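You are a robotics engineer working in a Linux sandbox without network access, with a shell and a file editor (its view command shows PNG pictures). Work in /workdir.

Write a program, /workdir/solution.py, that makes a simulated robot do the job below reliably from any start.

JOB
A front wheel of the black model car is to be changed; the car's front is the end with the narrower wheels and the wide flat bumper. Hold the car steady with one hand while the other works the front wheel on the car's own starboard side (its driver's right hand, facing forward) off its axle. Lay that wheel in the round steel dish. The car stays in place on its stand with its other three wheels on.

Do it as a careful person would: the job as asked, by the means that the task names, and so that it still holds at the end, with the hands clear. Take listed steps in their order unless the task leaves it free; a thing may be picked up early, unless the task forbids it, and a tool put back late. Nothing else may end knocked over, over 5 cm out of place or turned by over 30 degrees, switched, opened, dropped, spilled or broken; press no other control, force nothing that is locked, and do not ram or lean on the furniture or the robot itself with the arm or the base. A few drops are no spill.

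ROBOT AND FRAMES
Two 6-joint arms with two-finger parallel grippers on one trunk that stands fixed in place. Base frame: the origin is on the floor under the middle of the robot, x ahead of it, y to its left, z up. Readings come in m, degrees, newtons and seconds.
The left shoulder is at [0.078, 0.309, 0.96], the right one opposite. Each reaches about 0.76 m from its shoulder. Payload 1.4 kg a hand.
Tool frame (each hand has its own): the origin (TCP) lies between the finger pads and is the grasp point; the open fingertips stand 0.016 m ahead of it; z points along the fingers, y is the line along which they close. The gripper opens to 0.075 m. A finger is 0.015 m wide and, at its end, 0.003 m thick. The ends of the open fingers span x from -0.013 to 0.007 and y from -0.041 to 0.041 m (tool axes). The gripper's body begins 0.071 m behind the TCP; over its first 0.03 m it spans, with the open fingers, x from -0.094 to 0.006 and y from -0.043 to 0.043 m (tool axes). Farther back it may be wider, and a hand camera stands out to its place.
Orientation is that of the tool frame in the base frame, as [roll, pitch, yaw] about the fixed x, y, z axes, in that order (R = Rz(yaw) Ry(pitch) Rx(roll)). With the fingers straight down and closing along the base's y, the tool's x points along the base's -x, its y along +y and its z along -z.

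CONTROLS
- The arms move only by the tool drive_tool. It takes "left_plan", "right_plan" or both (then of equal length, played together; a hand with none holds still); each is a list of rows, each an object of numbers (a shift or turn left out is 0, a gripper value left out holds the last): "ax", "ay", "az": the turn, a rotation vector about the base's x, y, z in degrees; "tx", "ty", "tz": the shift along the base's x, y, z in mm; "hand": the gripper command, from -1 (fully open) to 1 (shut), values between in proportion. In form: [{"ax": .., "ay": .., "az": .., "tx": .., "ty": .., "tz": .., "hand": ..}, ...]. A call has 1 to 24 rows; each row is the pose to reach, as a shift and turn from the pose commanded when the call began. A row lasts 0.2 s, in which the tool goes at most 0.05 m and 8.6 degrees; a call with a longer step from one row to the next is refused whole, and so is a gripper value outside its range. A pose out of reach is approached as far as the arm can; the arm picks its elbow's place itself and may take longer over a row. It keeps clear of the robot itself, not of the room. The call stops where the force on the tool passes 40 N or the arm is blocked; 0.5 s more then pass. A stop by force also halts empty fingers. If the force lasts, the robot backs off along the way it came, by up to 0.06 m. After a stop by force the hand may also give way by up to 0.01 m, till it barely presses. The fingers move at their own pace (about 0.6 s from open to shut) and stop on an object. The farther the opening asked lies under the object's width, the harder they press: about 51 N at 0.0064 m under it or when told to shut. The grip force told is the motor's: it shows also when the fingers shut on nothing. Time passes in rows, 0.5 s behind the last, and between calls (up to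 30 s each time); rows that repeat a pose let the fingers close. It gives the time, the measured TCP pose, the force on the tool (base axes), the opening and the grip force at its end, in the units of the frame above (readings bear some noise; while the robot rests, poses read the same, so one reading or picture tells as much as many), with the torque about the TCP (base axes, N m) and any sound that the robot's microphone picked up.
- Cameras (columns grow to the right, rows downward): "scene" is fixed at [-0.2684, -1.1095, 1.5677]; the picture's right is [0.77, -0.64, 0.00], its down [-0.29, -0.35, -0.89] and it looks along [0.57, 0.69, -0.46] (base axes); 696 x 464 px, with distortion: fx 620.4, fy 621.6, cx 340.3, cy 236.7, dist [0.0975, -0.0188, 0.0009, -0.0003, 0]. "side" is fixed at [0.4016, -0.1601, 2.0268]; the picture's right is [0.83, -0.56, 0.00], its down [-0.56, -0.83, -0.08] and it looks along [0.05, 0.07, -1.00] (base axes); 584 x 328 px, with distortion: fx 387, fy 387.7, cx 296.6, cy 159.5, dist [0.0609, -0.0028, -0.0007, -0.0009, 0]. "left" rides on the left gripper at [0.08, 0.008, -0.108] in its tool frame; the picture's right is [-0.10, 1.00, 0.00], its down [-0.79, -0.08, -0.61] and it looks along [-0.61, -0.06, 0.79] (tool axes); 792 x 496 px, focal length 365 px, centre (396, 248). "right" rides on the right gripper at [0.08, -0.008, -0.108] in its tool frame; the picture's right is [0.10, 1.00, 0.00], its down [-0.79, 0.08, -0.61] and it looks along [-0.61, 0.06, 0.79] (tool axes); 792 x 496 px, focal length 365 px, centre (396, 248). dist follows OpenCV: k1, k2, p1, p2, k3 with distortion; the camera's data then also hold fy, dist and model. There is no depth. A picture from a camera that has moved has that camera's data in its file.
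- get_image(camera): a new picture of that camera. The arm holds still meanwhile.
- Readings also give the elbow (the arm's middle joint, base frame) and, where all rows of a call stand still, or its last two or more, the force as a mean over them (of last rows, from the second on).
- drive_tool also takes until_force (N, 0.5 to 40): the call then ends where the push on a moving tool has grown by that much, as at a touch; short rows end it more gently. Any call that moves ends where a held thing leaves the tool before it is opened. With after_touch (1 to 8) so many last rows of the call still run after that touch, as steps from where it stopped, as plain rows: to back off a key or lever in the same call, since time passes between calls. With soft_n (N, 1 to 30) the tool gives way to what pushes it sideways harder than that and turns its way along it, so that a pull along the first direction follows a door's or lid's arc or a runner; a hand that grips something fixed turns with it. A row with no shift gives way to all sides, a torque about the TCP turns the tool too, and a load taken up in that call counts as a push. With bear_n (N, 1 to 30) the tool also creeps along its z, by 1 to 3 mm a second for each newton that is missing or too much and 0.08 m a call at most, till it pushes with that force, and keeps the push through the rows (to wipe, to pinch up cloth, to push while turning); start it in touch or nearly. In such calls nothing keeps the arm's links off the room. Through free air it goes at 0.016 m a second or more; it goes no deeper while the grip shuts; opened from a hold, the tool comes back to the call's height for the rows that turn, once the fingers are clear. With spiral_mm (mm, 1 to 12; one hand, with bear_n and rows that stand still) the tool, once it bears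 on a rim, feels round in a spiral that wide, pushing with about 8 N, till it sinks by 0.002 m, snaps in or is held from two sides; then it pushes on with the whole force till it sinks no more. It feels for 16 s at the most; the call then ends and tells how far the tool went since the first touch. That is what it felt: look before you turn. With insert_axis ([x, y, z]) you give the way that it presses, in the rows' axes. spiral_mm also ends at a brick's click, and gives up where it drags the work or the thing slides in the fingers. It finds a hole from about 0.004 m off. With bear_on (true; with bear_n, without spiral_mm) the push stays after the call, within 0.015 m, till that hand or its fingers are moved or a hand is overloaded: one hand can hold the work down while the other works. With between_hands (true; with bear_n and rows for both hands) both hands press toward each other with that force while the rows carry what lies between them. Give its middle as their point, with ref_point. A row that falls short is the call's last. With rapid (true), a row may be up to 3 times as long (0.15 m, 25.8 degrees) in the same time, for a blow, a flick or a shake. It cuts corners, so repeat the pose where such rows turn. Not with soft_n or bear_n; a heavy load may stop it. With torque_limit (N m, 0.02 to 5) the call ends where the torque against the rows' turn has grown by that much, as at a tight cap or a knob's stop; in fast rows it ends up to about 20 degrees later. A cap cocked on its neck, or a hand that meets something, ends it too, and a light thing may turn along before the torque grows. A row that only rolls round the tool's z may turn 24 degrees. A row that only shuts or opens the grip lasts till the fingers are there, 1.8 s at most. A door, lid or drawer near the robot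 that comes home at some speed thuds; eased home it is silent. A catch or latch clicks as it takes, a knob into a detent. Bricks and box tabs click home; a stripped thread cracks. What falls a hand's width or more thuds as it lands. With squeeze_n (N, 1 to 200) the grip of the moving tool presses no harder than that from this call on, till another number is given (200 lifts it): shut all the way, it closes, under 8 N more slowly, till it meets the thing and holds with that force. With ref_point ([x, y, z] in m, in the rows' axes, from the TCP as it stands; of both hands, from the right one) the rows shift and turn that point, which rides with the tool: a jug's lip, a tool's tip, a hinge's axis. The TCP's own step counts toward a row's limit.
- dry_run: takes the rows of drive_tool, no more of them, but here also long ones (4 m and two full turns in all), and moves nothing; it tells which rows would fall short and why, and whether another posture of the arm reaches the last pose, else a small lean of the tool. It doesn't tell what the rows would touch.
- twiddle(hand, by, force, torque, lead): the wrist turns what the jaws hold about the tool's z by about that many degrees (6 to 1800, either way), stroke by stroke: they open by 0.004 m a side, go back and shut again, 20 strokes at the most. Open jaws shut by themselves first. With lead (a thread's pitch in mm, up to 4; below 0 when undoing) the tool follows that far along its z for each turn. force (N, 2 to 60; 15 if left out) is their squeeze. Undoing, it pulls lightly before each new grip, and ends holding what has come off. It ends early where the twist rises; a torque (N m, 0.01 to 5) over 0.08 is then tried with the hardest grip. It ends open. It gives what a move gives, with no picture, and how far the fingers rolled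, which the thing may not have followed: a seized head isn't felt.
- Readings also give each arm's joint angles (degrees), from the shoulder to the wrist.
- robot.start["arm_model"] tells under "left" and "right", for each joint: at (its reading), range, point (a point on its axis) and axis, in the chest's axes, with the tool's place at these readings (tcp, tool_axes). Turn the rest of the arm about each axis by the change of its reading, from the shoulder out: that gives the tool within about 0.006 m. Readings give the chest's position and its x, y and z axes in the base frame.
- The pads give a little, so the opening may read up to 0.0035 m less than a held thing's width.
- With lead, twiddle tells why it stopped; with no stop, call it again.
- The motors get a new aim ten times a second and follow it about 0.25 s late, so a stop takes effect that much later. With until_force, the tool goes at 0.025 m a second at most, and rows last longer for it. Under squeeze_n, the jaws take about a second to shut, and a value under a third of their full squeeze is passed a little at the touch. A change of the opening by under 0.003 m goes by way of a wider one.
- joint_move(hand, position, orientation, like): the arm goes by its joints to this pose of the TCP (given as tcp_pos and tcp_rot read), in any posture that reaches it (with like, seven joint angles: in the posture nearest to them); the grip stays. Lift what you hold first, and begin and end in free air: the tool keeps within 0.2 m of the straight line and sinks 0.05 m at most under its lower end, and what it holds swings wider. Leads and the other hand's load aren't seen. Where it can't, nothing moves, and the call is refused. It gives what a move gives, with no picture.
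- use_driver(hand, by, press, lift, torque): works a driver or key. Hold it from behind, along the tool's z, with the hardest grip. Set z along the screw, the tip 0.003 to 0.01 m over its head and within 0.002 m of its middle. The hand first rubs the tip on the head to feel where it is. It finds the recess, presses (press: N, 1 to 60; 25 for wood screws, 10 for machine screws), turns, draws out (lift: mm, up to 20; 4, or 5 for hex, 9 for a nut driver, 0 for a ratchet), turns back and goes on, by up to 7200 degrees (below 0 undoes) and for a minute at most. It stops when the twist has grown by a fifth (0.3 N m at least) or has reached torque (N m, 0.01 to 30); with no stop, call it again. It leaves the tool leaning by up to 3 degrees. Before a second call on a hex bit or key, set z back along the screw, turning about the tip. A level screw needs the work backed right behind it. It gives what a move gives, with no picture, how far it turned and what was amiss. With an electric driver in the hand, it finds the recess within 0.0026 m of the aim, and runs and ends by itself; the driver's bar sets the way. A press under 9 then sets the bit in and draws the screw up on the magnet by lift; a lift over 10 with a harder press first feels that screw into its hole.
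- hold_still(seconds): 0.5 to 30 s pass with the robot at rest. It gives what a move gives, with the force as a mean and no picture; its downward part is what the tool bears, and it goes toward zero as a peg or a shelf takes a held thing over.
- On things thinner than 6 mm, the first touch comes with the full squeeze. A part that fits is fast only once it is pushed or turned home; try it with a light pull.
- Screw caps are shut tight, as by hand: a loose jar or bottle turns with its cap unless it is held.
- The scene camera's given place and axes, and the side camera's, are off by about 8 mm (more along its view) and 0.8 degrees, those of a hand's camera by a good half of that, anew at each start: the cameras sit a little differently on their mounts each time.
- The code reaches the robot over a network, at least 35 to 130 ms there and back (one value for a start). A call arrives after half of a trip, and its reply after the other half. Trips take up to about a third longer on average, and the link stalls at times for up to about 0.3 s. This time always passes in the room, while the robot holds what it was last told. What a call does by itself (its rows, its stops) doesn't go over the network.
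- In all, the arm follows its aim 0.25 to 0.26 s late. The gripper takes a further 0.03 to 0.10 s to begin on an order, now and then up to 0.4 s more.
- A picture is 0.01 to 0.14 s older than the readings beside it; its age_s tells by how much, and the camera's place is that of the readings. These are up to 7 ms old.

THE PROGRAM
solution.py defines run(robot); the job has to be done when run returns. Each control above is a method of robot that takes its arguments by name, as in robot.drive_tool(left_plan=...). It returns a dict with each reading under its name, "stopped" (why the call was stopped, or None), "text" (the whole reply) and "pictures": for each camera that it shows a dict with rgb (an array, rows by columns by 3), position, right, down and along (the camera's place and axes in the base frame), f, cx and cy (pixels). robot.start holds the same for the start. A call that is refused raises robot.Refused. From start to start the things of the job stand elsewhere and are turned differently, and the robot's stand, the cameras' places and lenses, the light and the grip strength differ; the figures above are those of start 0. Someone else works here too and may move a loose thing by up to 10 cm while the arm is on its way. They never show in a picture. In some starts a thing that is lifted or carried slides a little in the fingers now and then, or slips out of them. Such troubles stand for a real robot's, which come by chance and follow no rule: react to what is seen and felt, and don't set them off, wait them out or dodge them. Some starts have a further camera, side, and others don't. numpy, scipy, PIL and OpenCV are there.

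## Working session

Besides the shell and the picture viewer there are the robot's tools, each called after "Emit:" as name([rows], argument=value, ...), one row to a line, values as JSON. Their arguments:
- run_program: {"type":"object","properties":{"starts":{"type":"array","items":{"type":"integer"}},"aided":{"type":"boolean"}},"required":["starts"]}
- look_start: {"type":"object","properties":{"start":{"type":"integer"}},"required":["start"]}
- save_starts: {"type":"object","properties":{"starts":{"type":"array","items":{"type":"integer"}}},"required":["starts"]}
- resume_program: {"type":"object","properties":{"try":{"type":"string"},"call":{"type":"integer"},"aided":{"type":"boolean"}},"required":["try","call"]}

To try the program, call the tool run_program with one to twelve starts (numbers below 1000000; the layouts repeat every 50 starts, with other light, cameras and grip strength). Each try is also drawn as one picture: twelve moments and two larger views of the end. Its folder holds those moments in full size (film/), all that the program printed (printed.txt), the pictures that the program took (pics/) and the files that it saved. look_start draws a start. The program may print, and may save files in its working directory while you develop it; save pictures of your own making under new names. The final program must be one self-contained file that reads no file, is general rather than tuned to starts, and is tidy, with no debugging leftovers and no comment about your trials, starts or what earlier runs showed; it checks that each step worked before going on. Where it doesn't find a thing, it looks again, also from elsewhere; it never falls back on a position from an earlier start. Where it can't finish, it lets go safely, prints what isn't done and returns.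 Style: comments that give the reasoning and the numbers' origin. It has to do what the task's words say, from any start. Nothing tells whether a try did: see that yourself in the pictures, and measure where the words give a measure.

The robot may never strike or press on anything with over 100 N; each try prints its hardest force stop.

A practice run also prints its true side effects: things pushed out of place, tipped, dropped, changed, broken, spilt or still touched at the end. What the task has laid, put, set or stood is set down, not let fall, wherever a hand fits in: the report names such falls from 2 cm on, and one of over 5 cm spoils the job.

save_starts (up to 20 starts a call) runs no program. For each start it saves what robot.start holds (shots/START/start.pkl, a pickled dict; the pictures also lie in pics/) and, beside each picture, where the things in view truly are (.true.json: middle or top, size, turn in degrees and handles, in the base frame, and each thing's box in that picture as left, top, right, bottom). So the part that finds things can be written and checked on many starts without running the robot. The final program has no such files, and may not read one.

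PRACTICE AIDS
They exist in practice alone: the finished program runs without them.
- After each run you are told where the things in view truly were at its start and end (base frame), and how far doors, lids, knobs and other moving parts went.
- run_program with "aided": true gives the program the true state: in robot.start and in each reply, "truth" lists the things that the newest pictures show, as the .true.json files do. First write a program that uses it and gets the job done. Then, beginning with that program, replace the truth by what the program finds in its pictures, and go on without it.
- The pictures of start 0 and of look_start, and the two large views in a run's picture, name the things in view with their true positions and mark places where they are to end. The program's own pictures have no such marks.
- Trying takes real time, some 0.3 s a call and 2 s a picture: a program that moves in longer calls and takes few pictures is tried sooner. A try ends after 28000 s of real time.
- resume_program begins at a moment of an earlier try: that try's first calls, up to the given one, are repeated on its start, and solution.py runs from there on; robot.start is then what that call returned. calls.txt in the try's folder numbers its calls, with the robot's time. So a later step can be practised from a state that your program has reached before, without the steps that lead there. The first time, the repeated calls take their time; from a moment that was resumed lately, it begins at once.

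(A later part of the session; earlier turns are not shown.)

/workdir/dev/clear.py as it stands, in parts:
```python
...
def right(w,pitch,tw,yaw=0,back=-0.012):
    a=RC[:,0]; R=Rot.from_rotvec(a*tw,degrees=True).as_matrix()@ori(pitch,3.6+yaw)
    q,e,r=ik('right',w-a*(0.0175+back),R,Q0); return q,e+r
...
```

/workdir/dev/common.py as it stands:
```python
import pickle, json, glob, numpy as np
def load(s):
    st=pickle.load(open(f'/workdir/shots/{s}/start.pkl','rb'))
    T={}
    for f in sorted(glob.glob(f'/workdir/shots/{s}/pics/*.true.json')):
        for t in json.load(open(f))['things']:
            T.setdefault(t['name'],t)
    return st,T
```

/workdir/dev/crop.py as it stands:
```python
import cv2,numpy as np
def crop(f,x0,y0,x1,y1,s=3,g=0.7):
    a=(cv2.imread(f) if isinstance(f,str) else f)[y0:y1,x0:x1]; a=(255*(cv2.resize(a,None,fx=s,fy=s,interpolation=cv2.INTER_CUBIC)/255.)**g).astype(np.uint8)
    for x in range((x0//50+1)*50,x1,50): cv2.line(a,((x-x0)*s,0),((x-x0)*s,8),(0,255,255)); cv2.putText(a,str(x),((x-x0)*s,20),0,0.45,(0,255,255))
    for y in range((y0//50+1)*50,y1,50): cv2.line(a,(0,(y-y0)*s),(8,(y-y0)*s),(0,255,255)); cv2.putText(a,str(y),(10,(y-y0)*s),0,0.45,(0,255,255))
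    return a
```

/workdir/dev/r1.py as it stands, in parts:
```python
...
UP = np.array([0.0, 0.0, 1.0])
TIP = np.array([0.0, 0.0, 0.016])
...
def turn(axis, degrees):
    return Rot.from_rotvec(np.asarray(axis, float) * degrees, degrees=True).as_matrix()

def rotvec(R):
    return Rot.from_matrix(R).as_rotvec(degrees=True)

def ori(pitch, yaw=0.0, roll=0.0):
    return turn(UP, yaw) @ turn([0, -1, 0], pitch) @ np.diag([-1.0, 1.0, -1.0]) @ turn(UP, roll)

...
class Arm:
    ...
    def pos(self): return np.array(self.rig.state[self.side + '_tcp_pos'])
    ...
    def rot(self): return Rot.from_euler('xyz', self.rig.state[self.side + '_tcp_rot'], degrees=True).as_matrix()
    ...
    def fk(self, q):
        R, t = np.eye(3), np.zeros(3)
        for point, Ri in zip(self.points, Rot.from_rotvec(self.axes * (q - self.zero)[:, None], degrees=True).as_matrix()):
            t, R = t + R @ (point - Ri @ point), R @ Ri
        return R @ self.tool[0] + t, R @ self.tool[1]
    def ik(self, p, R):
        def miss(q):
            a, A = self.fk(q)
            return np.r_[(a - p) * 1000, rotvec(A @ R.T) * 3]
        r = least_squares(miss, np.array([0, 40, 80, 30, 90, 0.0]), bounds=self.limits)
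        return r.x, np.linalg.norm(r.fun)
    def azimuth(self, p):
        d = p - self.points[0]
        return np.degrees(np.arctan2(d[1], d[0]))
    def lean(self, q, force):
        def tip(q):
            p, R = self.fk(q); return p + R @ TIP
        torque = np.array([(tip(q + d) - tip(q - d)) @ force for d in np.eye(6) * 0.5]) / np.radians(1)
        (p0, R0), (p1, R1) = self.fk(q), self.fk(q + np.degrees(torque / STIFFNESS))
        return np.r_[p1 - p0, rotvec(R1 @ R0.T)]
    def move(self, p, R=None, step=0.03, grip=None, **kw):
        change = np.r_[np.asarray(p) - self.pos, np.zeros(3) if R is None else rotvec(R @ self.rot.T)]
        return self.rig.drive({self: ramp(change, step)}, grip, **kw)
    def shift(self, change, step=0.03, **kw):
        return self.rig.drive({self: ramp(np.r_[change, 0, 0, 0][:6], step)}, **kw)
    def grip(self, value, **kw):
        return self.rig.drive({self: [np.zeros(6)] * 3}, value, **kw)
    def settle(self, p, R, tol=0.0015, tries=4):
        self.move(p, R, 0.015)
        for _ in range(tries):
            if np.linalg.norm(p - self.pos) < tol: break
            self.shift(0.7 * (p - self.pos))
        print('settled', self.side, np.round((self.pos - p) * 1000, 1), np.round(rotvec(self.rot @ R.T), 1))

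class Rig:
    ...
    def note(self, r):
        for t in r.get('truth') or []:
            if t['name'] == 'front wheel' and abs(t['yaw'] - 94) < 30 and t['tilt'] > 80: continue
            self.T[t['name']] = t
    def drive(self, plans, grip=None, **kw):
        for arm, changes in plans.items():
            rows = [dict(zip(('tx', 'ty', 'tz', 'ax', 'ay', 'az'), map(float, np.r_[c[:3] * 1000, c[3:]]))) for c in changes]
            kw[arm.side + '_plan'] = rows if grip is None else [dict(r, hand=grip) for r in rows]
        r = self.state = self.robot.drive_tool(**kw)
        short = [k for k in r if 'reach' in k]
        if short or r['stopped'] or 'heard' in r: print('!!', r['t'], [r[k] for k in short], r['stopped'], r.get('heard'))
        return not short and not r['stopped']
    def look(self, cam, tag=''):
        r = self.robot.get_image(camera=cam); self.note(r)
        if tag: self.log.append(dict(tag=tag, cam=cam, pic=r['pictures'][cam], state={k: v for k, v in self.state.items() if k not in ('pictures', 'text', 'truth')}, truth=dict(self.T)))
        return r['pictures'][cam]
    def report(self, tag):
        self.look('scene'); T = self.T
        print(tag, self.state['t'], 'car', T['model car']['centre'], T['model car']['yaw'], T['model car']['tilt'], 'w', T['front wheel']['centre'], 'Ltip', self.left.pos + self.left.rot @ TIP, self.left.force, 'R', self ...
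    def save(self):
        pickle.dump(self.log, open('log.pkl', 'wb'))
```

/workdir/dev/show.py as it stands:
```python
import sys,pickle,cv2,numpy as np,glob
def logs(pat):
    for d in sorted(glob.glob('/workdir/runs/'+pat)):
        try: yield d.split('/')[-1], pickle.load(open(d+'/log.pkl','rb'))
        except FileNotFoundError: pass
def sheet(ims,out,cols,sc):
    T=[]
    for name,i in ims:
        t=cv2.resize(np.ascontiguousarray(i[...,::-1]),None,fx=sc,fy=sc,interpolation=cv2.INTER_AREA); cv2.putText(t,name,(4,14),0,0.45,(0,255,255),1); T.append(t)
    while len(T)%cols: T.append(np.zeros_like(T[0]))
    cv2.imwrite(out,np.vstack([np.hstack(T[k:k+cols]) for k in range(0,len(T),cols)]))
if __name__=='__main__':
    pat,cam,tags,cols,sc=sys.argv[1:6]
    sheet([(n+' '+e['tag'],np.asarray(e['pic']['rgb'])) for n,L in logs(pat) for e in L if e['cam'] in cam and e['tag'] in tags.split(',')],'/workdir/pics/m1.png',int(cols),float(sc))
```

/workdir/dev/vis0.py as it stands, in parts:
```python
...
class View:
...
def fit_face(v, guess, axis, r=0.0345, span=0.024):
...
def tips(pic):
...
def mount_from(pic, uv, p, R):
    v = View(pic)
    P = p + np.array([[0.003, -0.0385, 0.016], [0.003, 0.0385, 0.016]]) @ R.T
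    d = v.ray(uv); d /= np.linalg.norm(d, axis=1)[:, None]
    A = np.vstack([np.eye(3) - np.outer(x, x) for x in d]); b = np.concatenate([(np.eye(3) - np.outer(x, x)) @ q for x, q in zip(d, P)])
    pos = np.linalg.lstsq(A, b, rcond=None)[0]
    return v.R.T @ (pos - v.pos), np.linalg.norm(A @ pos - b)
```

```bash
cd /workdir; cat dev/sfm.py; cd dev; python sfm.py | tail -40; cd ..; python dev/show.py '011*' right survey,wheel,pulled 4 0.5
```

```text
import pickle,cv2,numpy as np,json
exec(open('base.py').read()); exec(open('vis0.py').read())
from scipy.optimize import least_squares
np.set_printoptions(precision=1,suppress=True)
O={'013_left':((100,0),dict(A=(526,167),C=(711,96),B=(888,10),D=(627,372),E=(684,365),F=(910,259),brass=(875,386),lpost=(1071,494),rpost=(657,699),sball=(552,556),pball=(944,360),ofo=(381,112),oro=(339,53),hs=(420,180))),
'024_left':((300,-240),dict(A=(580,813),C=(508,946),B=(458,1066),D=(411,728),E=(379,769),F=(317,965),brass=(245,865),lpost=(57,941),pball=(252,976),fan=(935,1183),ofo=(690,820),oro=(731,827),oin=(635,988),knot=(603,1135),hs=(641,764),hp=(451,1119),side=(938,957),bolt=(835,1120),sidep=(1243,1160))),
'039_right':((310,0),dict(A=(654,318),C=(641,460),B=(645,570),brass=(356,615),lpost=(247,817),rpost=(72,479),sball=(400,375),pball=(467,693),ofo=(783,283),oro=(852,212),oin=(825,398),knot=(870,508),hs=(705,245),hp=(678,605),side=(1049,114),bolt=(1060,292),fan=(1180,248))),
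'032_right':((290,-290),dict(A=(568,906),C=(428,1020),B=(323,1123),pball=(112,1058),ofo=(683,990),oro=(755,997),oin=(600,1128),knot=(515,1240),hs=(674,890),hp=(309,1181),side=(848,1091),bolt=(720,1222),fan=(777,1268),sidep=(985,1252)))}
names=sorted({n for o in O.values() for n in o[1]})
w=np.array([0.428,0.003,0.896]); RC=Rot.from_euler('z',3.6,degrees=True).as_matrix()
V={}
for k in O:
    p=json.load(open(f'../runs/005_start25/pics/{k}.json')); p['rgb']=cv2.imread(f'../runs/005_start25/pics/{k}.png')[...,::-1]; V[k]=View(p); V[k].p0=V[k].pos.copy(); V[k].R0=V[k].R.copy()
def f(x):
    P=dict(zip(names,x[24:].reshape(-1,3)/1000+w)); r=[]
    for i,k in enumerate(O):
        v=V[k]; d=x[6*i:6*i+6]; v.pos=v.p0+d[:3]/1000; v.R=Rot.from_rotvec(d[3:],degrees=True).as_matrix()@v.R0
        r+=list(d[:3]/15)+list(d[3:]/3)
        for n,uv in O[k][1].items(): r+=list(v.project(P[n])-(np.array(uv)/3+O[k][0]))
    r+=list((P['rpost']-w-[.057,-.048,0])[:2]*2000)+list((P['lpost']-w-[.148,-.044,0])[:2]*2000)+list((P['fan']-w-[.094,.133,.027])*[2000,2000,500])+[(P['rpost'][2]-P['lpost'][2])*2000,(P['rpost'][2]-w[2]-0.023)*500]
    for n in 'BCDEF': r.append((P[n][2]-P['A'][2])*1000)
    return np.array(r)
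x=np.r_[np.zeros(24),np.tile([100,30,15],len(names))].astype(float)
s=least_squares(f,x,loss='soft_l1'); print(s.cost,s.x[:24].reshape(4,6))
for n,p in zip(names,s.x[24:].reshape(-1,3)): print(n,p@RC)
f(s.x)
T=[]
for k in O:
    X,Y=np.meshgrid(np.arange(-20,200,0.33),np.arange(-60,160,0.33)); P=np.stack([X,Y,np.full_like(X,s.x[24:].reshape(-1,3)[0,2])],-1)/1000@RC.T+w
    uv=V[k].project(P).astype(np.float32); a=cv2.remap(np.ascontiguousarray(V[k].rgb[...,::-1]),uv[...,0],uv[...,1],1)
    for t in range(-40,200,20): cv2.putText(a,str(t),(int((t+20)/.33),12),0,0.4,(0,255,255)); cv2.putText(a,str(t),(0,int((t+60)/.33)),0,0.4,(0,255,255))
    T.append(a)
cv2.imwrite('../pics/z.png',np.hstack(T[:2]))
42.50457217525989 [[-4.4 -5.8 -0.8  0.6  1.4  1.4]
 [ 7.4  2.3  6.  -0.1  2.1  1.5]
 [ 5.7 -8.2 -2.8  0.8  3.  -0.5]
 [ 4.5 -9.1 -7.4  0.5  2.5  0.2]]
A [77.3 38.1 16.8]
B [132.6  37.   17.7]
C [104.6  36.4  16.8]
D [77.2  5.8 16.9]
E [85.8  2.6 16.6]
F [126.9   1.9  16.6]
bolt [ 99.7 104.7  26.4]
brass [115.9 -18.6  13. ]
fan [102.2 126.8  26.2]
hp [142.   41.3  22.3]
hs [64.4 43.3 21.5]
knot [118.   68.6  35.8]
lpost [145.  -53.3  24. ]
ofo [68.4 51.7 28.2]
oin [91.  59.2 33.1]
oro [63.9 60.1 28.7]
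pball [122.9  -6.7  34. ]
rpost [ 53.9 -51.4  23.9]
sball [53.3 -7.  33.5]
side [ 72.9 101.9  16.5]
sidep [ 79.1 165.6  18.3]
```

View /workdir/pics/m1.png

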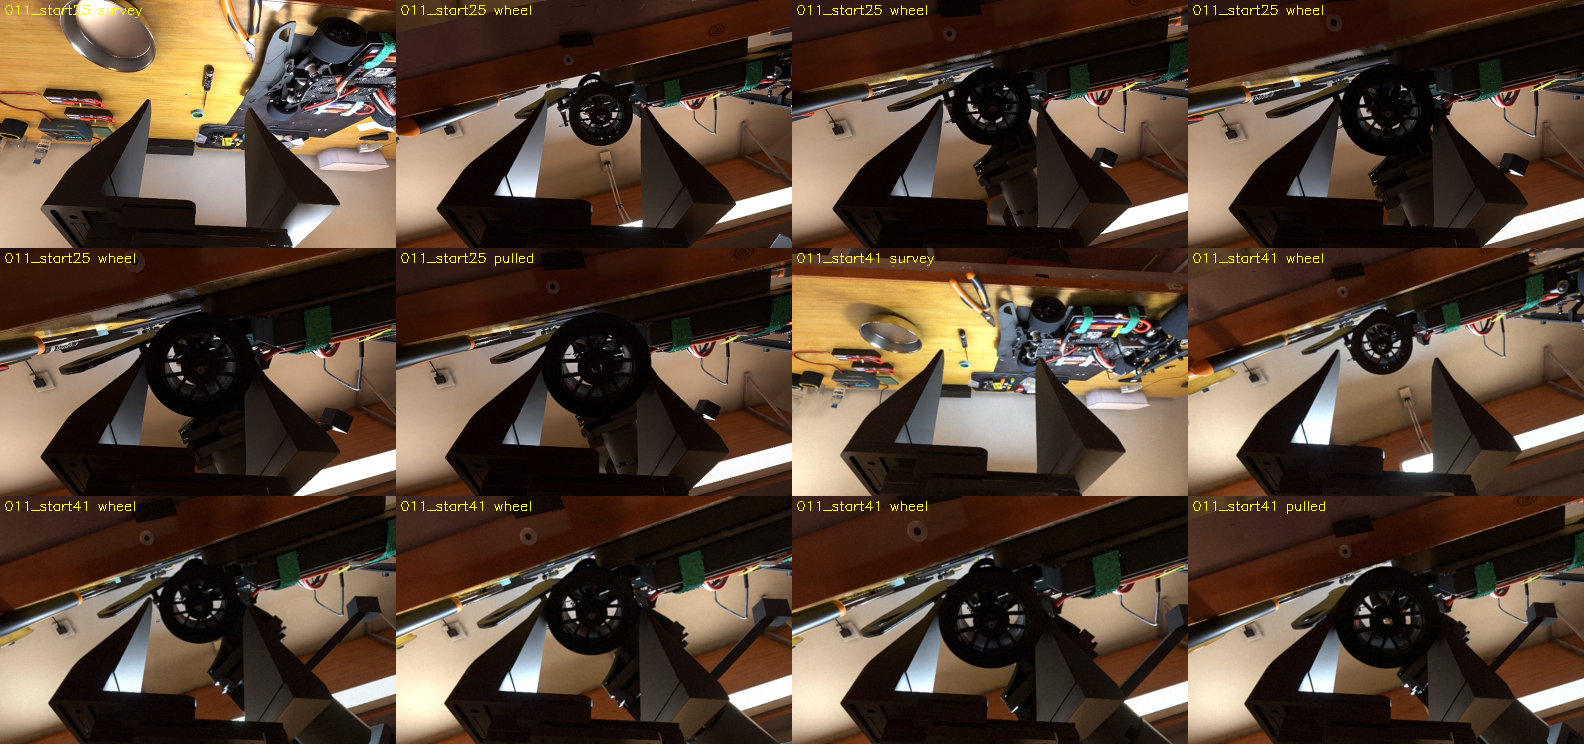

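```bash
cd /workdir; python - <<'E'
s=open('dev/r1.py').read()
s=s.replace('''    def azimuth(self, p):''','''    def posture(self, held, axis, target, like, level=1.0):
        def miss(q):
            p, R = self.fk(q)
            return np.r_[(p + R @ held - target) * 3000, (R @ axis + UP) * 57 * level, (q - like) * 0.08]
        lo, hi = self.limits + [[10], [-10]]; lo[2] = 35
        return least_squares(miss, np.clip(like, lo + 1, hi - 1), bounds=(lo, hi)).x
    def follow(self, poses, **kw):
        return self.rig.drive({self: [np.r_[p - self.pos, rotvec(R @ self.rot.T)] for p, R in poses]}, **kw)
    def azimuth(self, p):''')
open('dev/r1.py','w').write(s)
E
cat > /tmp/t.py <<'E'
import sys; sys.path.insert(0,'/workdir/dev')
exec(open('/workdir/dev/r1.py').read())
from common import load
np.set_printoptions(precision=0,suppress=True,linewidth=200)
class Rb: pass
for s in (25,2,3,41,13,17,47,4):
    rb=Rb(); rb.start,T=load(s); g=Rig(rb); A=g.right
    a=turn(UP,3.6)[:,0]; w=np.array(T['model car']['centre'])+[-.106,-.116,-.04]; d=np.array(T['steel parts dish']['centre'])
    R=turn(a,20)@ori(78,3.6); p=w-a*0.0055
    held=R.T@(w-p); ax=R.T@a
    q0,e=A.ik(p-a*0.045+UP*0.03,R)
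    for j6 in (60,-60):
        like=np.array([0,40,80,50,90,j6])
        out=[]
        for z in (0.945,0.875):
            q=A.posture(held,ax,np.r_[d[:2],z],like); P,Q=A.fk(q)
            out+=[q,round(np.degrees(np.arccos(-(Q@ax)[2])))]
        print(s,round(np.linalg.norm(d[:2]-[.06,-.3]),2),q0,*out)
E
python /tmp/t.py
```

```text
25 0.42 [ 58.  14. 141. -47. 139.  34.] [-20.  35.  68.  78.  78.  82.] 0 [-20.  41.  74.  68.  79.  71.] 0
25 0.42 [ 58.  14. 141. -47. 139.  34.] [-20.  36.  67.  78.  78.  73.] 3 [  1.  41.  74.  68. 101. -72.] 0
2 0.48 [ 45.  -1. 160. -55. 126.  29.] [-29.  43.  55.  78.  78. 104.] 1 [-29.  49.  60.  69.  78.  92.] 1
2 0.48 [ 45.  -1. 160. -55. 126.  29.] [ -11.   43.   55.   78.  102. -104.] 1 [-11.  49.  60.  69. 102. -92.] 1
3 0.55 [ 45.  13. 144. -52. 126.  29.] [-18.  55.  35.  77.  77. 108.] 9 [-18.  63.  35.  75.  78. 108.] 3
3 0.55 [ 45.  13. 144. -52. 126.  29.] [  -2.   55.   35.   77.  103. -108.] 9 [  -2.   63.   35.   75.  102. -108.] 3
41 0.62 [ 32.  15. 142. -54. 113.  25.] [-23.  58.  35.  59.  78. 108.] 24 [-23.  65.  35.  57.  78. 108.] 19
41 0.62 [ 32.  15. 142. -54. 113.  25.] [  -8.   58.   35.   59.  103. -108.] 24 [  -9.   65.   35.   57.  102. -108.] 19
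13 0.64 [ 51.  19. 134. -48. 132.  31.] [-12.  60.  35.  53.  79. 108.] 29 [-12.  66.  35.  51.  79. 108.] 24
13 0.64 [ 51.  19. 134. -48. 132.  31.] [   2.   60.   35.   53.  102. -108.] 29 [   2.   66.   35.   51.  101. -108.] 24
17 0.63 [ 45.  13. 143. -52. 126.  29.] [-15.  59.  35.  54.  78. 108.] 28 [-14.  66.  35.  53.  78. 108.] 23
17 0.63 [ 45.  13. 143. -52. 126.  29.] [  -1.   59.   35.   54.  102. -108.] 28 [  -1.   66.   35.   53.  102. -108.] 23
47 0.65 [ 39.  19. 135. -51. 120.  27.] [-23.  60.  35.  51.  79. 108.] 30 [-23.  67.  35.  49.  79. 108.] 25
47 0.65 [ 39.  19. 135. -51. 120.  27.] [ -10.   60.   35.   51.  101. -108.] 30 [ -10.   67.   35.   49.  101. -108.] 25
4 0.61 [ 39.  19. 135. -51. 120.  27.] [-15.  58.  35.  63.  77. 108.] 21 [-15.  65.  35.  61.  78. 108.] 16
4 0.61 [ 39.  19. 135. -51. 120.  27.] [   0.   58.   35.   63.  103. -108.] 21 [  -0.   65.   35.   61.  102. -108.] 16
```

```bash
cd /workdir; sed -i 's/lo\[2\] = 35/lo[2] = 30/' dev/r1.py; cat > dev/job1.py <<'E'
def run(robot):
    np.set_printoptions(precision=3, suppress=True)
    g = Rig(robot)
    try: job(g)
    finally: g.save()

def job(g):
    L, Rr = g.left, g.right
    w = np.array(g.T['model car']['centre']) + [-.106, -.116, -.04]
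    RC = turn(UP, 3.6); a = RC[:, 0]
    L.move([0.36, 0.17, 1.08], ori(55)); Rr.move([0.36, -0.17, 1.08], ori(55))
    m = {}
    for arm in (L, Rr):
        pic = g.look(arm.side, 'cal'); m[arm], e = mount_from(pic, tips(pic), arm.pos, arm.rot)
    L.move([0.33, 0.13, 1.11], ori(26, -8)); g.look('left', 'survey')
    Rr.move([0.31, -0.40, 1.11], ori(26, -5)); g.look('right', 'survey')
    R = turn(a, 20) @ ori(76, 3.6)
    face = w - a * 0.0175
    Rr.move(face - a * 0.07 + UP * 0.12, R); Rr.settle(face - a * 0.06, R, 0.004)
    face, sc = fit_face(View(g.look('right', 'wheel0'), m[Rr]), face, a)
    Rr.settle(face - a * 0.04, R)
    face, sc = fit_face(View(g.look('right', 'wheel1'), m[Rr]), face, a, span=0.008)
    spot = w + RC @ [0.095, 0.025, 0.016]
    for pitch in range(26, 60, 2):
        RL = ori(pitch, L.azimuth(spot), 55)
        q, e = L.ik(spot - RL @ TIP + UP * 0.03, RL)
        if e < 0.5 and q[2] > 35: break
    tcp = spot - RL @ TIP
    L.move(tcp - RL[:, 2] * 0.08 + UP * 0.05, RL, grip=1); g.look('left', 'hover1')
    L.move(tcp - RL[:, 2] * 0.025 + UP * 0.025, RL); g.look('left', 'hover2')
    L.move(tcp + UP * 0.015, RL, 0.01)
    for i in range(7):
        z = L.pos[2]; L.shift(-UP * 0.007, 0.004)
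        if z - L.pos[2] < 0.003: break
    q = L.joints; tip0 = L.pos + L.rot @ TIP
    print('pitch', pitch, 'touch', (tip0 - spot) * 1000)
    F = RC @ [0.45, 0, -1]
    N = min(16, 0.085 / np.linalg.norm(L.lean(q, F)[:3]))
    down, full = L.lean(q, -UP * N * 0.7), L.lean(q, F * N)
    L.shift(down, 0.012); g.look('left', 'pressed')
    for back in (0.022, 0.004, -0.012):
        Rr.settle(face - a * back, R)
        face, sc = fit_face(View(g.look('right', 'wheel'), m[Rr]), face, a, span=0.008)
    print('face', (face - (w - a * 0.0175)) * 1000, sc)
    Rr.grip(1); g.look('right', 'gripped')
    held, axis = Rr.rot.T @ (face + a * 0.0175 - Rr.pos), Rr.rot.T @ a
    L.shift(full - down, 0.01); print('N', N, full, L.force)
    Rr.shift(-a * 0.03, 0.002); g.report('pulled')
    Rr.shift(-a * 0.02, 0.01); g.look('right', 'pulled')
    L.shift(-full, 0.02); L.shift(UP * 0.05 - RL[:, 2] * 0.03, 0.015); L.shift(UP * 0.05 - RL[:, 2] * 0.06); L.move([0.33, 0.13, 1.11], ori(26, -8)); g.look('left', 'after')
    Rr.shift(UP * 0.045)
    z = (Rr.pos + Rr.rot @ held)[2]; dz = face[2] - 0.896
    like = np.array([0, 40, 80, 50, 90, 60.0])
    for k in range(3):
        d = np.array(g.T['steel parts dish']['centre']); goal = np.r_[d[:2], 0.945 + dz]
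        here = Rr.pos + Rr.rot @ held
        if k and np.linalg.norm((goal - here)[:2]) < 0.008: break
        q0 = Rr.joints; q1 = Rr.posture(held, axis, goal, like); n = 24 if k == 0 else 5
        Rr.follow([Rr.fk(Rr.posture(held, axis, here + (goal - here) * t, q0 + (q1 - q0) * t, 0)) for t in np.arange(1, n + 1) / n])
        g.look('right', 'dish'); print('over', (Rr.pos + Rr.rot @ held - goal) * 1000, Rr.width, g.T['front wheel']['centre'], g.T['front wheel']['tilt'], d)
        if Rr.width < 0.03: g.look('scene', 'lost'); Rr.move([0.33, -0.25, 1.11], ori(26, 0), grip=-1); g.look('right', 'lost'); return
    Rr.move(*Rr.fk(Rr.posture(held, axis, np.r_[d[:2], 0.895 + dz], like)), step=0.01); g.look('right', 'low')
    for i in range(8):
        z = Rr.pos[2]; Rr.shift(-UP * 0.007, 0.004)
        if z - Rr.pos[2] < 0.003: break
    g.look('right', 'down'); print('down', i, Rr.pos + Rr.rot @ held, g.T['front wheel']['centre'], g.T['front wheel']['tilt'])
    Rr.grip(-1); Rr.shift(-Rr.rot[:, 2] * 0.05, 0.01); g.look('right', 'released')
    Rr.shift([-0.05, 0, 0.05]); Rr.move([0.31, -0.40, 1.11], ori(26, -5)); g.look('right', 'end')
    print('end', g.T['front wheel']['centre'], g.T['front wheel']['tilt'], g.T['steel parts dish']['centre'])
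E
sed -i "s/^        print('settled'.*//" dev/r1.py; cat dev/r1.py dev/vis0.py dev/job1.py > solution.py
```

```text
(no output)
```

Emit:
run_program(starts=[41,2,13], aided=true)

```text
start 41: the program ran to its end; ended at 53 s after 46 calls; force stops 0; side effects: car was pushed out of place; picture: runs/012_start41/film.png
truly, at the start (base frame, m): model car middle [0.634, 0.019, 0.936], turned -90.0 degrees; right front axle middle [0.522, -0.098, 0.896], turned to -0.0 degrees (shut 0.0, open 360.0); steel parts dish middle [0.655, -0.466, 0.871], turned 108.0 degrees; front wheel middle [0.528, -0.097, 0.896], turned -86.0 degrees; right steering knuckle middle [0.534, -0.097, 0.896], turned to 0.0 degrees (shut -14.0, open 14.0); pliers middle [0.546, -0.227, 0.857], turned -153.0 degrees; body clip middle [0.581, -0.146, 0.914], turned -65.0 degrees; red battery lead middle [0.544, -0.021, 0.908]; right rear axle middle [0.508, 0.194, 0.901], turned to -0.0 degrees (shut 0.0, open 360.0); rear wheel middle [0.512, 0.194, 0.901], turned -86.0 degrees; black battery lead middle [0.55, -0.021, 0.909]; right body post middle [0.585, -0.145, 0.909], turned to -0.0 degrees (shut -90.0, open 90.0); pliers handle middle [0.539, -0.258, 0.858], turned to 0.0 degrees (shut 0.0, open 32.0); right front battery strap middle [0.549, -0.01, 0.895], turned -90.0 degrees; right battery plug middle [0.544, 0.01, 0.907], turned 3.0 degrees; right rear battery strap middle [0.543, 0.083, 0.896], turned -90.0 degrees
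truly, at the end (base frame, m): model car middle [0.624, -0.054, 0.936], turned -86.0 degrees; right front axle middle [0.52, -0.177, 0.896], turned to 14.5 degrees (shut 0.0, open 360.0); steel parts dish middle [0.655, -0.466, 0.871], turned 108.0 degrees; right rear axle middle [0.485, 0.11, 0.901], turned to 14.5 degrees (shut 0.0, open 360.0); rear wheel middle [0.488, 0.111, 0.901], turned -82.0 degrees; front wheel middle [0.527, -0.177, 0.896], turned -95.0 degrees; spur gear middle [0.547, 0.072, 0.906], turned to -29.0 degrees (shut 0.0, open 360.0); pliers middle [0.546, -0.227, 0.857], turned -153.0 degrees; red battery lead middle [0.537, -0.102, 0.907]; black battery lead middle [0.543, -0.101, 0.909]; right rear battery strap middle [0.528, 0.002, 0.896], turned -86.0 degrees; pinion gear middle [0.555, 0.04, 0.911], turned to 83.8 degrees (shut 0.0, open 360.0); pliers handle middle [0.539, -0.258, 0.858], turned to 0.0 degrees (shut 0.0, open 32.0); right body post middle [0.587, -0.222, 0.909], turned to 0.0 degrees (shut -90.0, open 90.0); right front battery strap middle [0.54, -0.09, 0.895], turned -86.0 degrees; right battery plug middle [0.534, -0.071, 0.907], turned 8.0 degrees
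truly, parts that move: right front axle turns from 0 (shut) to 360 (open) degrees: -0 at the start, -1.1 to 14.5 on the way, 14.5 at the end; right steering knuckle turns from -14 (shut) to 14 (open) degrees: 0 at the start, -12.5 to 13.8 on the way, -12.5 at the end; right rear axle turns from 0 (shut) to 360 (open) degrees: -0 at the start, -0 to 14.5 on the way, 14.5 at the end; right body post turns from -90 (shut) to 90 (open) degrees: -0 at the start, -0 to -0 on the way, 0 at the end; pliers handle turns from 0 (shut) to 32 (open) degrees: 0 at the start, 0 to 0 on the way, 0 at the end; spur gear turns from 0 (shut) to 360 (open) degrees: 0 at the start, -29 to 0 on the way, -29 at the end; pinion gear turns from 0 (shut) to 360 (open) degrees: -0 at the start, -0 to 83.8 on the way, 83.8 at the end; pack A connector turns from 0 (shut) to 40 (open) degrees: -0 at the start, -0 to -0 on the way, -0 at the end
pitch 50 touch [ 3.172 -0.757 17.763]
face [ 7.659 -1.319 -2.253] 0.40597426891326904
N 8.712515873866117 [-0.018  0.031 -0.075  7.239  9.878  2.065] [-9.5  4.9  4.4]
pulled 36.0 car [0.624, 0.014, 0.936] -96.0 0 w [0.506, -0.092, 0.896] Ltip [ 0.629 -0.055  0.903] [-4.4  1.9  6.6] R [ 0.508 -0.092  0.894] [8.4 3.6 0.1]
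!! 49.6 [] stopped in row 14 (right hand): the held thing left the tool; the commanded pose is now the measured one None
over [-84.793 191.981  11.974] 0.0 [0.527, -0.177, 0.896] 90 [ 0.655 -0.466  0.871]

start 2: the program ran to its end; ended at 69 s after 60 calls; force stops 0; side effects: none; picture: runs/012_start2/film.png
truly, at the start (base frame, m): model car middle [0.534, 0.019, 0.936], turned -90.0 degrees; right front axle middle [0.422, -0.097, 0.896], turned to -0.0 degrees (shut 0.0, open 360.0); steel parts dish middle [0.513, -0.467, 0.871], turned -146.0 degrees; front wheel middle [0.428, -0.097, 0.896], turned -86.0 degrees; body clip middle [0.481, -0.146, 0.914], turned -65.0 degrees; pliers middle [0.446, -0.227, 0.857], turned -153.0 degrees; right body post middle [0.485, -0.145, 0.909], turned to -0.0 degrees (shut -90.0, open 90.0); pliers handle middle [0.439, -0.258, 0.858], turned to 0.0 degrees (shut 0.0, open 32.0); right front battery strap middle [0.449, -0.01, 0.895], turned -90.0 degrees; right battery plug middle [0.444, 0.01, 0.907], turned 3.0 degrees; pack A connector middle [0.443, 0.034, 0.907], turned to -0.0 degrees (shut 0.0, open 40.0); battery pack middle [0.438, 0.048, 0.9], turned -87.0 degrees; body clip middle [0.574, -0.137, 0.914], turned -144.0 degrees; left body post middle [0.576, -0.141, 0.909], turned to -0.0 degrees (shut -90.0, open 90.0); rear wheel middle [0.412, 0.194, 0.901], turned -86.0 degrees; right rear battery strap middle [0.443, 0.083, 0.896], turned -90.0 degrees
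truly, at the end (base frame, m): model car middle [0.536, 0.019, 0.936], turned -90.0 degrees; right front axle middle [0.424, -0.099, 0.896], turned to 0.3 degrees (shut 0.0, open 360.0); steel parts dish middle [0.513, -0.467, 0.871], turned -146.0 degrees; right rear axle middle [0.409, 0.192, 0.901], turned to 0.3 degrees (shut 0.0, open 360.0); rear wheel middle [0.412, 0.193, 0.901], turned -86.0 degrees; right rear battery strap middle [0.444, 0.082, 0.896], turned -90.0 degrees; pinion gear middle [0.474, 0.117, 0.91], turned to 1.5 degrees (shut 0.0, open 360.0); spur gear middle [0.468, 0.15, 0.906], turned to -0.5 degrees (shut 0.0, open 360.0); pack A connector middle [0.444, 0.033, 0.907], turned to -0.0 degrees (shut 0.0, open 40.0); right battery plug middle [0.446, 0.009, 0.907], turned 4.0 degrees; battery pack middle [0.439, 0.047, 0.9], turned -86.0 degrees; red battery lead middle [0.446, -0.022, 0.907]; right front battery strap middle [0.45, -0.011, 0.895], turned -90.0 degrees; black battery lead middle [0.452, -0.022, 0.909]; cooling fan middle [0.523, 0.035, 0.916], turned to 0.0 degrees (shut 0.0, open 360.0); car power switch middle [0.491, -0.014, 0.915], slid to 0.0 (shut 0.0, open 0.004)
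truly, parts that move: right front axle turns from 0 (shut) to 360 (open) degrees: -0 at the start, -0 to 0.3 on the way, 0.3 at the end; right body post turns from -90 (shut) to 90 (open) degrees: -0 at the start, -0 to -0 on the way, 0 at the end; pliers handle turns from 0 (shut) to 32 (open) degrees: 0 at the start, 0 to 0 on the way, 0 at the end; pack A connector turns from 0 (shut) to 40 (open) degrees: -0 at the start, -0 to -0 on the way, -0 at the end; left body post turns from -90 (shut) to 90 (open) degrees: -0 at the start, -0 to -0 on the way, 0 at the end; spur gear turns from 0 (shut) to 360 (open) degrees: 0 at the start, -0.5 to 0 on the way, -0.5 at the end; pinion gear turns from 0 (shut) to 360 (open) degrees: -0 at the start, -0 to 1.5 on the way, 1.5 at the end; car power switch slides from 0 (shut) to 4 (open) mm: 0 at the start, 0 to 0 on the way, 0 at the end
pitch 32 touch [ 1.184 -2.079 -1.35 ]
face [ 4.775 -1.185  2.764] 0.39553797245025635
N 13.686671637613605 [-0.011  0.039 -0.073  8.731  8.006  2.505] [-5.9 -1.1 15.8]
!! 38.4 [] None pop
pulled 38.4 car [0.535, 0.019, 0.936] -90.0 0 w [0.401, -0.1, 0.891] Ltip [ 0.524 -0.067  0.907] [-6.7  0.  15.3] R [ 0.399 -0.1    0.894] [ 3.6  1.3 -0.4]
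!! 44.0 ["row 3 (row 3: the arm can't take that pose from this posture; short by 0.027 m and 0.0 degrees)"] None None
over [1.544 2.608 8.609] 0.0688 [0.515, -0.46, 0.958] 2 [ 0.513 -0.467  0.871]
down 3 [ 0.516 -0.467  0.88 ] [0.515, -0.464, 0.882] 1
end [0.515, -0.463, 0.881] 0 [0.513, -0.467, 0.871]

start 13: the program ran to its end; ended at 68 s after 62 calls; force stops 0; side effects: none; picture: runs/012_start13/film.png
truly, at the start (base frame, m): model car middle [0.584, 0.119, 0.936], turned -90.0 degrees; right front axle middle [0.472, 0.003, 0.896], turned to -0.0 degrees (shut 0.0, open 360.0); steel parts dish middle [0.697, -0.356, 0.871], turned 75.0 degrees; pack A connector middle [0.493, 0.134, 0.907], turned to -0.0 degrees (shut 0.0, open 40.0); right rear battery strap middle [0.493, 0.183, 0.896], turned -90.0 degrees; right battery plug middle [0.494, 0.11, 0.907], turned 3.0 degrees; battery pack middle [0.488, 0.148, 0.9], turned -87.0 degrees; rear wheel middle [0.462, 0.294, 0.901], turned -86.0 degrees; red battery lead middle [0.494, 0.079, 0.908]; right front battery strap middle [0.499, 0.09, 0.895], turned -90.0 degrees; black battery lead middle [0.5, 0.079, 0.909]; pinion gear middle [0.523, 0.218, 0.91], turned to -0.0 degrees (shut 0.0, open 360.0); front wheel middle [0.478, 0.003, 0.896], turned -86.0 degrees; spur gear middle [0.518, 0.251, 0.906], turned to 0.0 degrees (shut 0.0, open 360.0); right steering knuckle middle [0.484, 0.003, 0.896], turned to 0.0 degrees (shut -14.0, open 14.0); pliers middle [0.496, -0.127, 0.857], turned -153.0 degrees
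truly, at the end (base frame, m): model car middle [0.585, 0.119, 0.936], turned -90.0 degrees; right front axle middle [0.473, 0.002, 0.896], turned to -0.5 degrees (shut 0.0, open 360.0); steel parts dish middle [0.697, -0.357, 0.871], turned 74.0 degrees; pack A connector middle [0.493, 0.134, 0.907], turned to -0.0 degrees (shut 0.0, open 40.0); right battery plug middle [0.495, 0.109, 0.907], turned 4.0 degrees; red battery lead middle [0.495, 0.079, 0.907]; black battery lead middle [0.501, 0.079, 0.909]; right rear battery strap middle [0.493, 0.182, 0.896], turned -90.0 degrees; right front battery strap middle [0.5, 0.09, 0.895], turned -90.0 degrees; battery pack middle [0.489, 0.148, 0.9], turned -86.0 degrees; pinion gear middle [0.524, 0.218, 0.91], turned to -2.9 degrees (shut 0.0, open 360.0); right steering knuckle middle [0.485, 0.003, 0.896], turned to 0.5 degrees (shut -14.0, open 14.0); right rear axle middle [0.459, 0.293, 0.901], turned to -0.5 degrees (shut 0.0, open 360.0); rear wheel middle [0.462, 0.294, 0.901], turned -86.0 degrees; spur gear middle [0.518, 0.251, 0.906], turned to 1.0 degrees (shut 0.0, open 360.0); cooling fan middle [0.573, 0.136, 0.916], turned to 0.0 degrees (shut 0.0, open 360.0)
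truly, parts that move: right front axle turns from 0 (shut) to 360 (open) degrees: -0 at the start, -0.5 to 0.1 on the way, -0.5 at the end; pack A connector turns from 0 (shut) to 40 (open) degrees: -0 at the start, -0 to -0 on the way, -0 at the end; pinion gear turns from 0 (shut) to 360 (open) degrees: -0 at the start, -2.9 to -0 on the way, -2.9 at the end; spur gear turns from 0 (shut) to 360 (open) degrees: 0 at the start, 0 to 1 on the way, 1 at the end; right steering knuckle turns from -14 (shut) to 14 (open) degrees: 0 at the start, 0 to 0.5 on the way, 0.5 at the end; cooling fan turns from 0 (shut) to 360 (open) degrees: 0 at the start, 0 to 0 on the way, 0 at the end; pliers handle turns from 0 (shut) to 32 (open) degrees: 0 at the start, 0 to 0 on the way, 0 at the end; car power switch slides from 0 (shut) to 4 (open) mm: 0 at the start, 0 to 0 on the way, 0 at the end
pitch 30 touch [-2.313  1.239  7.375]
face [-7.612  7.062 17.631] 0.3377540111541748
N 16 [-0.016  0.028 -0.077  5.909  9.232  1.705] [-9.8  2.1 14.2]
!! 41.8 [] None pop
pulled 41.8 car [0.585, 0.119, 0.936] -90.0 0 w [0.452, -0.002, 0.885] Ltip [0.57  0.038 0.914] [-8.5  1.1 14.5] R [0.44  0.005 0.905] [2.9 3.2 0. ]
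!! 47.2 ["row 2 (row 2: the arm can't take that pose from this posture; short by 0.019 m and 0.0 degrees)"] None None
over [ 4.633  3.322 15.211] 0.0689 [0.684, -0.348, 0.935] 20 [ 0.697 -0.356  0.871]
down 0 [ 0.695 -0.355  0.909] [0.689, -0.352, 0.902] 19
end [0.697, -0.353, 0.881] 0 [0.697, -0.357, 0.871]
```

```bash
cd /workdir; cat dev/r1.py dev/vis0.py - > solution.py <<'E'
def run(robot):
    np.set_printoptions(precision=1, suppress=True)
    g = Rig(robot); L = g.left
    w = np.array(g.T['model car']['centre']) + [-.106, -.116, -.04]
    RC = turn(UP, 3.6); a = RC[:, 0]
    g.right.move([0.31, -0.40, 1.11], ori(26, -5)); L.move([0.33, 0.13, 1.11], ori(26, -8))
    def rep(tag):
        g.look('left', tag); c = g.T['model car']
        print(tag, (L.pos + L.rot @ TIP - w) @ RC * 1000, L.force, (np.array(c['centre']) + [-.106, -.116, -.04] - w)[:2] * 1000, c['yaw'])
    far = w[0] > 0.5
    for X, Y in ([(0.09, 0.025)] if far else [(0.08, 0.018), (0.10, 0.036)]):
        spot = w + RC @ [X, Y, 0.016]
        RL = ori(50 if far else 30, L.azimuth(spot), 55)
        tcp = spot - RL @ TIP
        L.move(tcp - RL[:, 2] * 0.03 + UP * 0.04, RL, grip=1); L.move(tcp + UP * 0.02, RL); L.move(tcp - UP * 0.012, RL, 0.005); rep('touch')
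        q = L.joints
        if far:
            now = np.zeros(6)
            for N in range(6, 26, 2):
                new = L.lean(q, RC @ [0.25, -0.15, -1] * N); ok = L.shift(new - now, 0.012); now = new; rep(f'N{N} {np.linalg.norm(new[:3]):.3f} {np.linalg.norm(new[3:]):.0f}')
                if not ok: break
        else:
            down = L.lean(q, -UP * 4); L.shift(down, 0.01); rep('lean'); c0 = g.T['model car']['centre'][0]
            for i in range(14):
                L.shift(a * 0.006, 0.003); rep('slide')
                if g.T['model car']['centre'][0] - c0 > 0.0025: break
            L.shift(-down - np.r_[a * 0.008, 0, 0, 0]); L.shift(UP * 0.04 - a * 0.02)
    g.save()
E
grep -n "" runs/012_start2/calls.txt | sed -n 36,46p | cut -c1-200
```

```text
36:36 38.4 s drive_tool
37:37 38.5 s get_image
38:38 39.5 s drive_tool
39:39 39.5 s get_image
40:40 41.1 s drive_tool
41:41 42.9 s drive_tool
42:42 44.0 s drive_tool
43:43 47.2 s drive_tool
44:44 47.3 s get_image
45:45 48.3 s drive_tool
46:46 54.1 s drive_tool
```

Emit:
run_program(starts=[25,41], aided=true)

```text
start 25: the program ran to its end; ended at 40 s after 50 calls; force stops 0; side effects: none; picture: runs/013_start25/film.png
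truly, at the start (base frame, m): model car middle [0.534, 0.119, 0.936], turned -90.0 degrees; steel parts dish middle [0.474, -0.369, 0.871], turned 14.0 degrees; pack A connector middle [0.443, 0.134, 0.907], turned to -0.0 degrees (shut 0.0, open 40.0); right rear battery strap middle [0.443, 0.183, 0.896], turned -90.0 degrees; right battery plug middle [0.444, 0.11, 0.907], turned 4.0 degrees; battery pack middle [0.438, 0.148, 0.9], turned -86.0 degrees; red battery lead middle [0.444, 0.079, 0.908]; right front battery strap middle [0.449, 0.09, 0.895], turned -90.0 degrees; rear wheel middle [0.412, 0.294, 0.901], turned -86.0 degrees; black battery lead middle [0.45, 0.079, 0.909]; pinion gear middle [0.473, 0.218, 0.91], turned to -0.0 degrees (shut 0.0, open 360.0); spur gear middle [0.468, 0.251, 0.906], turned to 0.0 degrees (shut 0.0, open 360.0); front wheel middle [0.428, 0.003, 0.896], turned -86.0 degrees; pliers middle [0.446, -0.127, 0.857], turned -153.0 degrees; car power switch middle [0.49, 0.087, 0.915], slid to 0.0 (shut 0.0, open 0.004); body clip middle [0.481, -0.046, 0.914], turned -65.0 degrees
truly, at the end (base frame, m): model car middle [0.546, 0.12, 0.936], turned -85.0 degrees; steel parts dish middle [0.474, -0.369, 0.871], turned 14.0 degrees; car power switch middle [0.505, 0.083, 0.915], slid to 0.0 (shut 0.0, open 0.004); cooling fan middle [0.532, 0.134, 0.916], turned to 0.0 degrees (shut 0.0, open 360.0); black battery lead middle [0.466, 0.071, 0.909]; red battery lead middle [0.46, 0.071, 0.908]; body clip middle [0.6, -0.032, 0.914], turned -139.0 degrees; right front battery strap middle [0.464, 0.082, 0.895], turned -85.0 degrees; car stand middle [0.525, 0.117, 0.863], turned -89.0 degrees; red battery lead middle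 [0.629, 0.108, 0.908]; left front battery strap middle [0.625, 0.112, 0.895], turned -85.0 degrees; right battery plug middle [0.457, 0.101, 0.907], turned 9.0 degrees; left body post middle [0.603, -0.036, 0.909], turned to -0.0 degrees (shut -90.0, open 90.0); black battery lead middle [0.636, 0.109, 0.908]; left steering knuckle middle [0.646, 0.024, 0.896], turned to 6.6 degrees (shut -14.0, open 14.0); right body post middle [0.513, -0.049, 0.909], turned to -0.0 degrees (shut -90.0, open 90.0)
truly, parts that move: pack A connector turns from 0 (shut) to 40 (open) degrees: -0 at the start, -0 to -0 on the way, -0 at the end; pinion gear turns from 0 (shut) to 360 (open) degrees: -0 at the start, -0 to -0 on the way, -0 at the end; spur gear turns from 0 (shut) to 360 (open) degrees: 0 at the start, 0 to 0 on the way, 0 at the end; car power switch slides from 0 (shut) to 4 (open) mm: 0 at the start, 0 to 0 on the way, 0 at the end; cooling fan turns from 0 (shut) to 360 (open) degrees: 0 at the start, 0 to 0 on the way, 0 at the end; right body post turns from -90 (shut) to 90 (open) degrees: -0 at the start, -0 to -0 on the way, -0 at the end; left body post turns from -90 (shut) to 90 (open) degrees: -0 at the start, -0 to -0 on the way, -0 at the end; right steering knuckle turns from -14 (shut) to 14 (open) degrees: 2.3 at the start, 2.3 to 4.8 on the way, 4.8 at the end
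touch [81.3 17.9 20.8] [ 1.5 -2.1  9.5] [0. 0.] -90.0
lean [80.9 17.7 19.7] [-3.1 -0.5 12.1] [1. 0.] -90.0
slide [81.  17.6 19.6] [-7.1  3.4  9.4] [1. 0.] -90.0
slide [81.9 17.7 19.3] [-9.2  3.   9.8] [1. 0.] -90.0
slide [82.6 17.9 19.1] [-11.2   3.2  10.3] [1. 0.] -90.0
slide [84.  17.9 19.1] [-11.2   3.   10.2] [2. 0.] -89.0
slide [87.5 17.5 19.1] [-11.1   3.   11. ] [3. 0.] -89.0
slide [97.7 16.  19.2] [-8.1  1.  11.6] [9. 1.] -86.0
touch [102.3  35.   20.7] [ 0.4 -1.6  8.3] [9. 1.] -86.0
lean [101.7  35.2  19.5] [-3.3  1.3  9.8] [9. 1.] -86.0
slide [102.3  35.5  19.3] [-8.2  3.5  9. ] [9. 1.] -86.0
slide [102.6  35.5  19. ] [-9.1  2.5 11.2] [9. 1.] -86.0
slide [103.4  36.   18.9] [-9.6  3.  10.7] [10.  1.] -86.0
slide [104.1  35.9  18.8] [-12.1   2.2  11.2] [10.  1.] -85.0
slide [104.8  36.1  18.6] [-12.1   3.6  12.2] [10.  1.] -85.0
slide [107.7  35.7  18.4] [-11.9   2.4  12.1] [10.  1.] -85.0
slide [111.2  35.1  18.5] [-11.6   2.6  11.2] [11.  1.] -85.0
slide [116.   34.1  18.7] [-12.1   2.1  11.1] [11.  1.] -85.0
slide [122.7  33.   18.5] [-12.3   2.2  11.6] [11.  1.] -85.0
slide [128.9  32.2  18.9] [-15.6   3.1   8.4] [12.  1.] -85.0

start 41: the program ran to its end; ended at 14 s after 10 calls; force stops 0; side effects: none; picture: runs/013_start41/film.png
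truly, at the start (base frame, m): model car middle [0.634, 0.019, 0.936], turned -90.0 degrees; right front axle middle [0.522, -0.098, 0.896], turned to -0.0 degrees (shut 0.0, open 360.0); steel parts dish middle [0.655, -0.466, 0.871], turned 108.0 degrees; front wheel middle [0.528, -0.097, 0.896], turned -86.0 degrees; right steering knuckle middle [0.534, -0.097, 0.896], turned to 0.0 degrees (shut -14.0, open 14.0); pliers middle [0.546, -0.227, 0.857], turned -153.0 degrees; body clip middle [0.581, -0.146, 0.914], turned -65.0 degrees; red battery lead middle [0.544, -0.021, 0.908]; right rear axle middle [0.508, 0.194, 0.901], turned to -0.0 degrees (shut 0.0, open 360.0); rear wheel middle [0.512, 0.194, 0.901], turned -86.0 degrees; black battery lead middle [0.55, -0.021, 0.909]; right body post middle [0.585, -0.145, 0.909], turned to -0.0 degrees (shut -90.0, open 90.0); pliers handle middle [0.539, -0.258, 0.858], turned to 0.0 degrees (shut 0.0, open 32.0); right front battery strap middle [0.549, -0.01, 0.895], turned -90.0 degrees; right battery plug middle [0.544, 0.01, 0.907], turned 3.0 degrees; right rear battery strap middle [0.543, 0.083, 0.896], turned -90.0 degrees
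truly, at the end (base frame, m): model car middle [0.634, 0.019, 0.936], turned -90.0 degrees; right front axle middle [0.522, -0.098, 0.896], turned to -0.0 degrees (shut 0.0, open 360.0); steel parts dish middle [0.655, -0.466, 0.871], turned 108.0 degrees; car power switch middle [0.59, -0.013, 0.915], slid to 0.0 (shut 0.0, open 0.004); black battery lead middle [0.55, -0.021, 0.909]; right body post middle [0.585, -0.145, 0.909], turned to -0.0 degrees (shut -90.0, open 90.0); red battery lead middle [0.544, -0.021, 0.908]; right front battery strap middle [0.549, -0.01, 0.895], turned -90.0 degrees; front wheel middle [0.528, -0.097, 0.896], turned -86.0 degrees; left body post middle [0.676, -0.141, 0.909], turned to -0.0 degrees (shut -90.0, open 90.0); right battery plug middle [0.544, 0.01, 0.907], turned 3.0 degrees; car stand middle [0.622, 0.018, 0.863], turned -90.0 degrees; left steering knuckle middle [0.725, -0.085, 0.896], turned to 0.0 degrees (shut -14.0, open 14.0); front wheel middle [0.731, -0.085, 0.896], turned 94.0 degrees; pack A connector middle [0.543, 0.034, 0.907], turned to -0.0 degrees (shut 0.0, open 40.0); left front battery strap middle [0.712, 0.005, 0.895], turned -90.0 degrees
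truly, parts that move: right front axle turns from 0 (shut) to 360 (open) degrees: -0 at the start, -0 to -0 on the way, -0 at the end; right steering knuckle turns from -14 (shut) to 14 (open) degrees: 0 at the start, 0 to 0 on the way, 0 at the end; right rear axle turns from 0 (shut) to 360 (open) degrees: -0 at the start, -0 to -0 on the way, -0 at the end; right body post turns from -90 (shut) to 90 (open) degrees: -0 at the start, -0 to -0 on the way, -0 at the end; pliers handle turns from 0 (shut) to 32 (open) degrees: 0 at the start, 0 to 0 on the way, 0 at the end; pack A connector turns from 0 (shut) to 40 (open) degrees: -0 at the start, -0 to -0 on the way, -0 at the end; spur gear turns from 0 (shut) to 360 (open) degrees: 0 at the start, 0 to 0 on the way, 0 at the end; pinion gear turns from 0 (shut) to 360 (open) degrees: -0 at the start, -0 to -0 on the way, -0 at the end
touch [93.5 24.1  9.2] [-8.5  4.9 -0.4] [0. 0.] -90.0
N6 0.058 9 [96.8 21.5  6.9] [-2.7  2.4  6.8] [0. 0.] -90.0
!! 13.6 [] stopped in row 2 (left hand): the arm was blocked (hand on something outside); the commanded pose is now the measured one None
N8 0.077 12 [102.1  17.8  12.8] [ 0.6 -1.5  0.4] [0. 0.] -90.0
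```

```bash
cd /workdir; python - <<'E'
import sys; sys.path.insert(0,'dev')
from crop import *
import glob,pickle
f=sorted(glob.glob('runs/013_start41/film/*')); print(f)
L=pickle.load(open('runs/013_start41/log.pkl','rb'))
a=np.asarray(L[1]['pic']['rgb'])[...,::-1]
b=cv2.imread(f[-3])
cv2.imwrite('pics/m1.png',np.hstack([a,cv2.resize(b,(793,496))]))
E
```

```text
['runs/013_start41/film/00_0s.png', 'runs/013_start41/film/01_0s.png', 'runs/013_start41/film/02_7s.png', 'runs/013_start41/film/03_7s.png', 'runs/013_start41/film/04_7s.png', 'runs/013_start41/film/05_7s.png', 'runs/013_start41/film/06_14s.png', 'runs/013_start41/film/07_14s.png', 'runs/013_start41/film/08_14s.png', 'runs/013_start41/film/09_14s.png', 'runs/013_start41/film/10_14s.png', 'runs/013_start41/film/11_14s.png']
```

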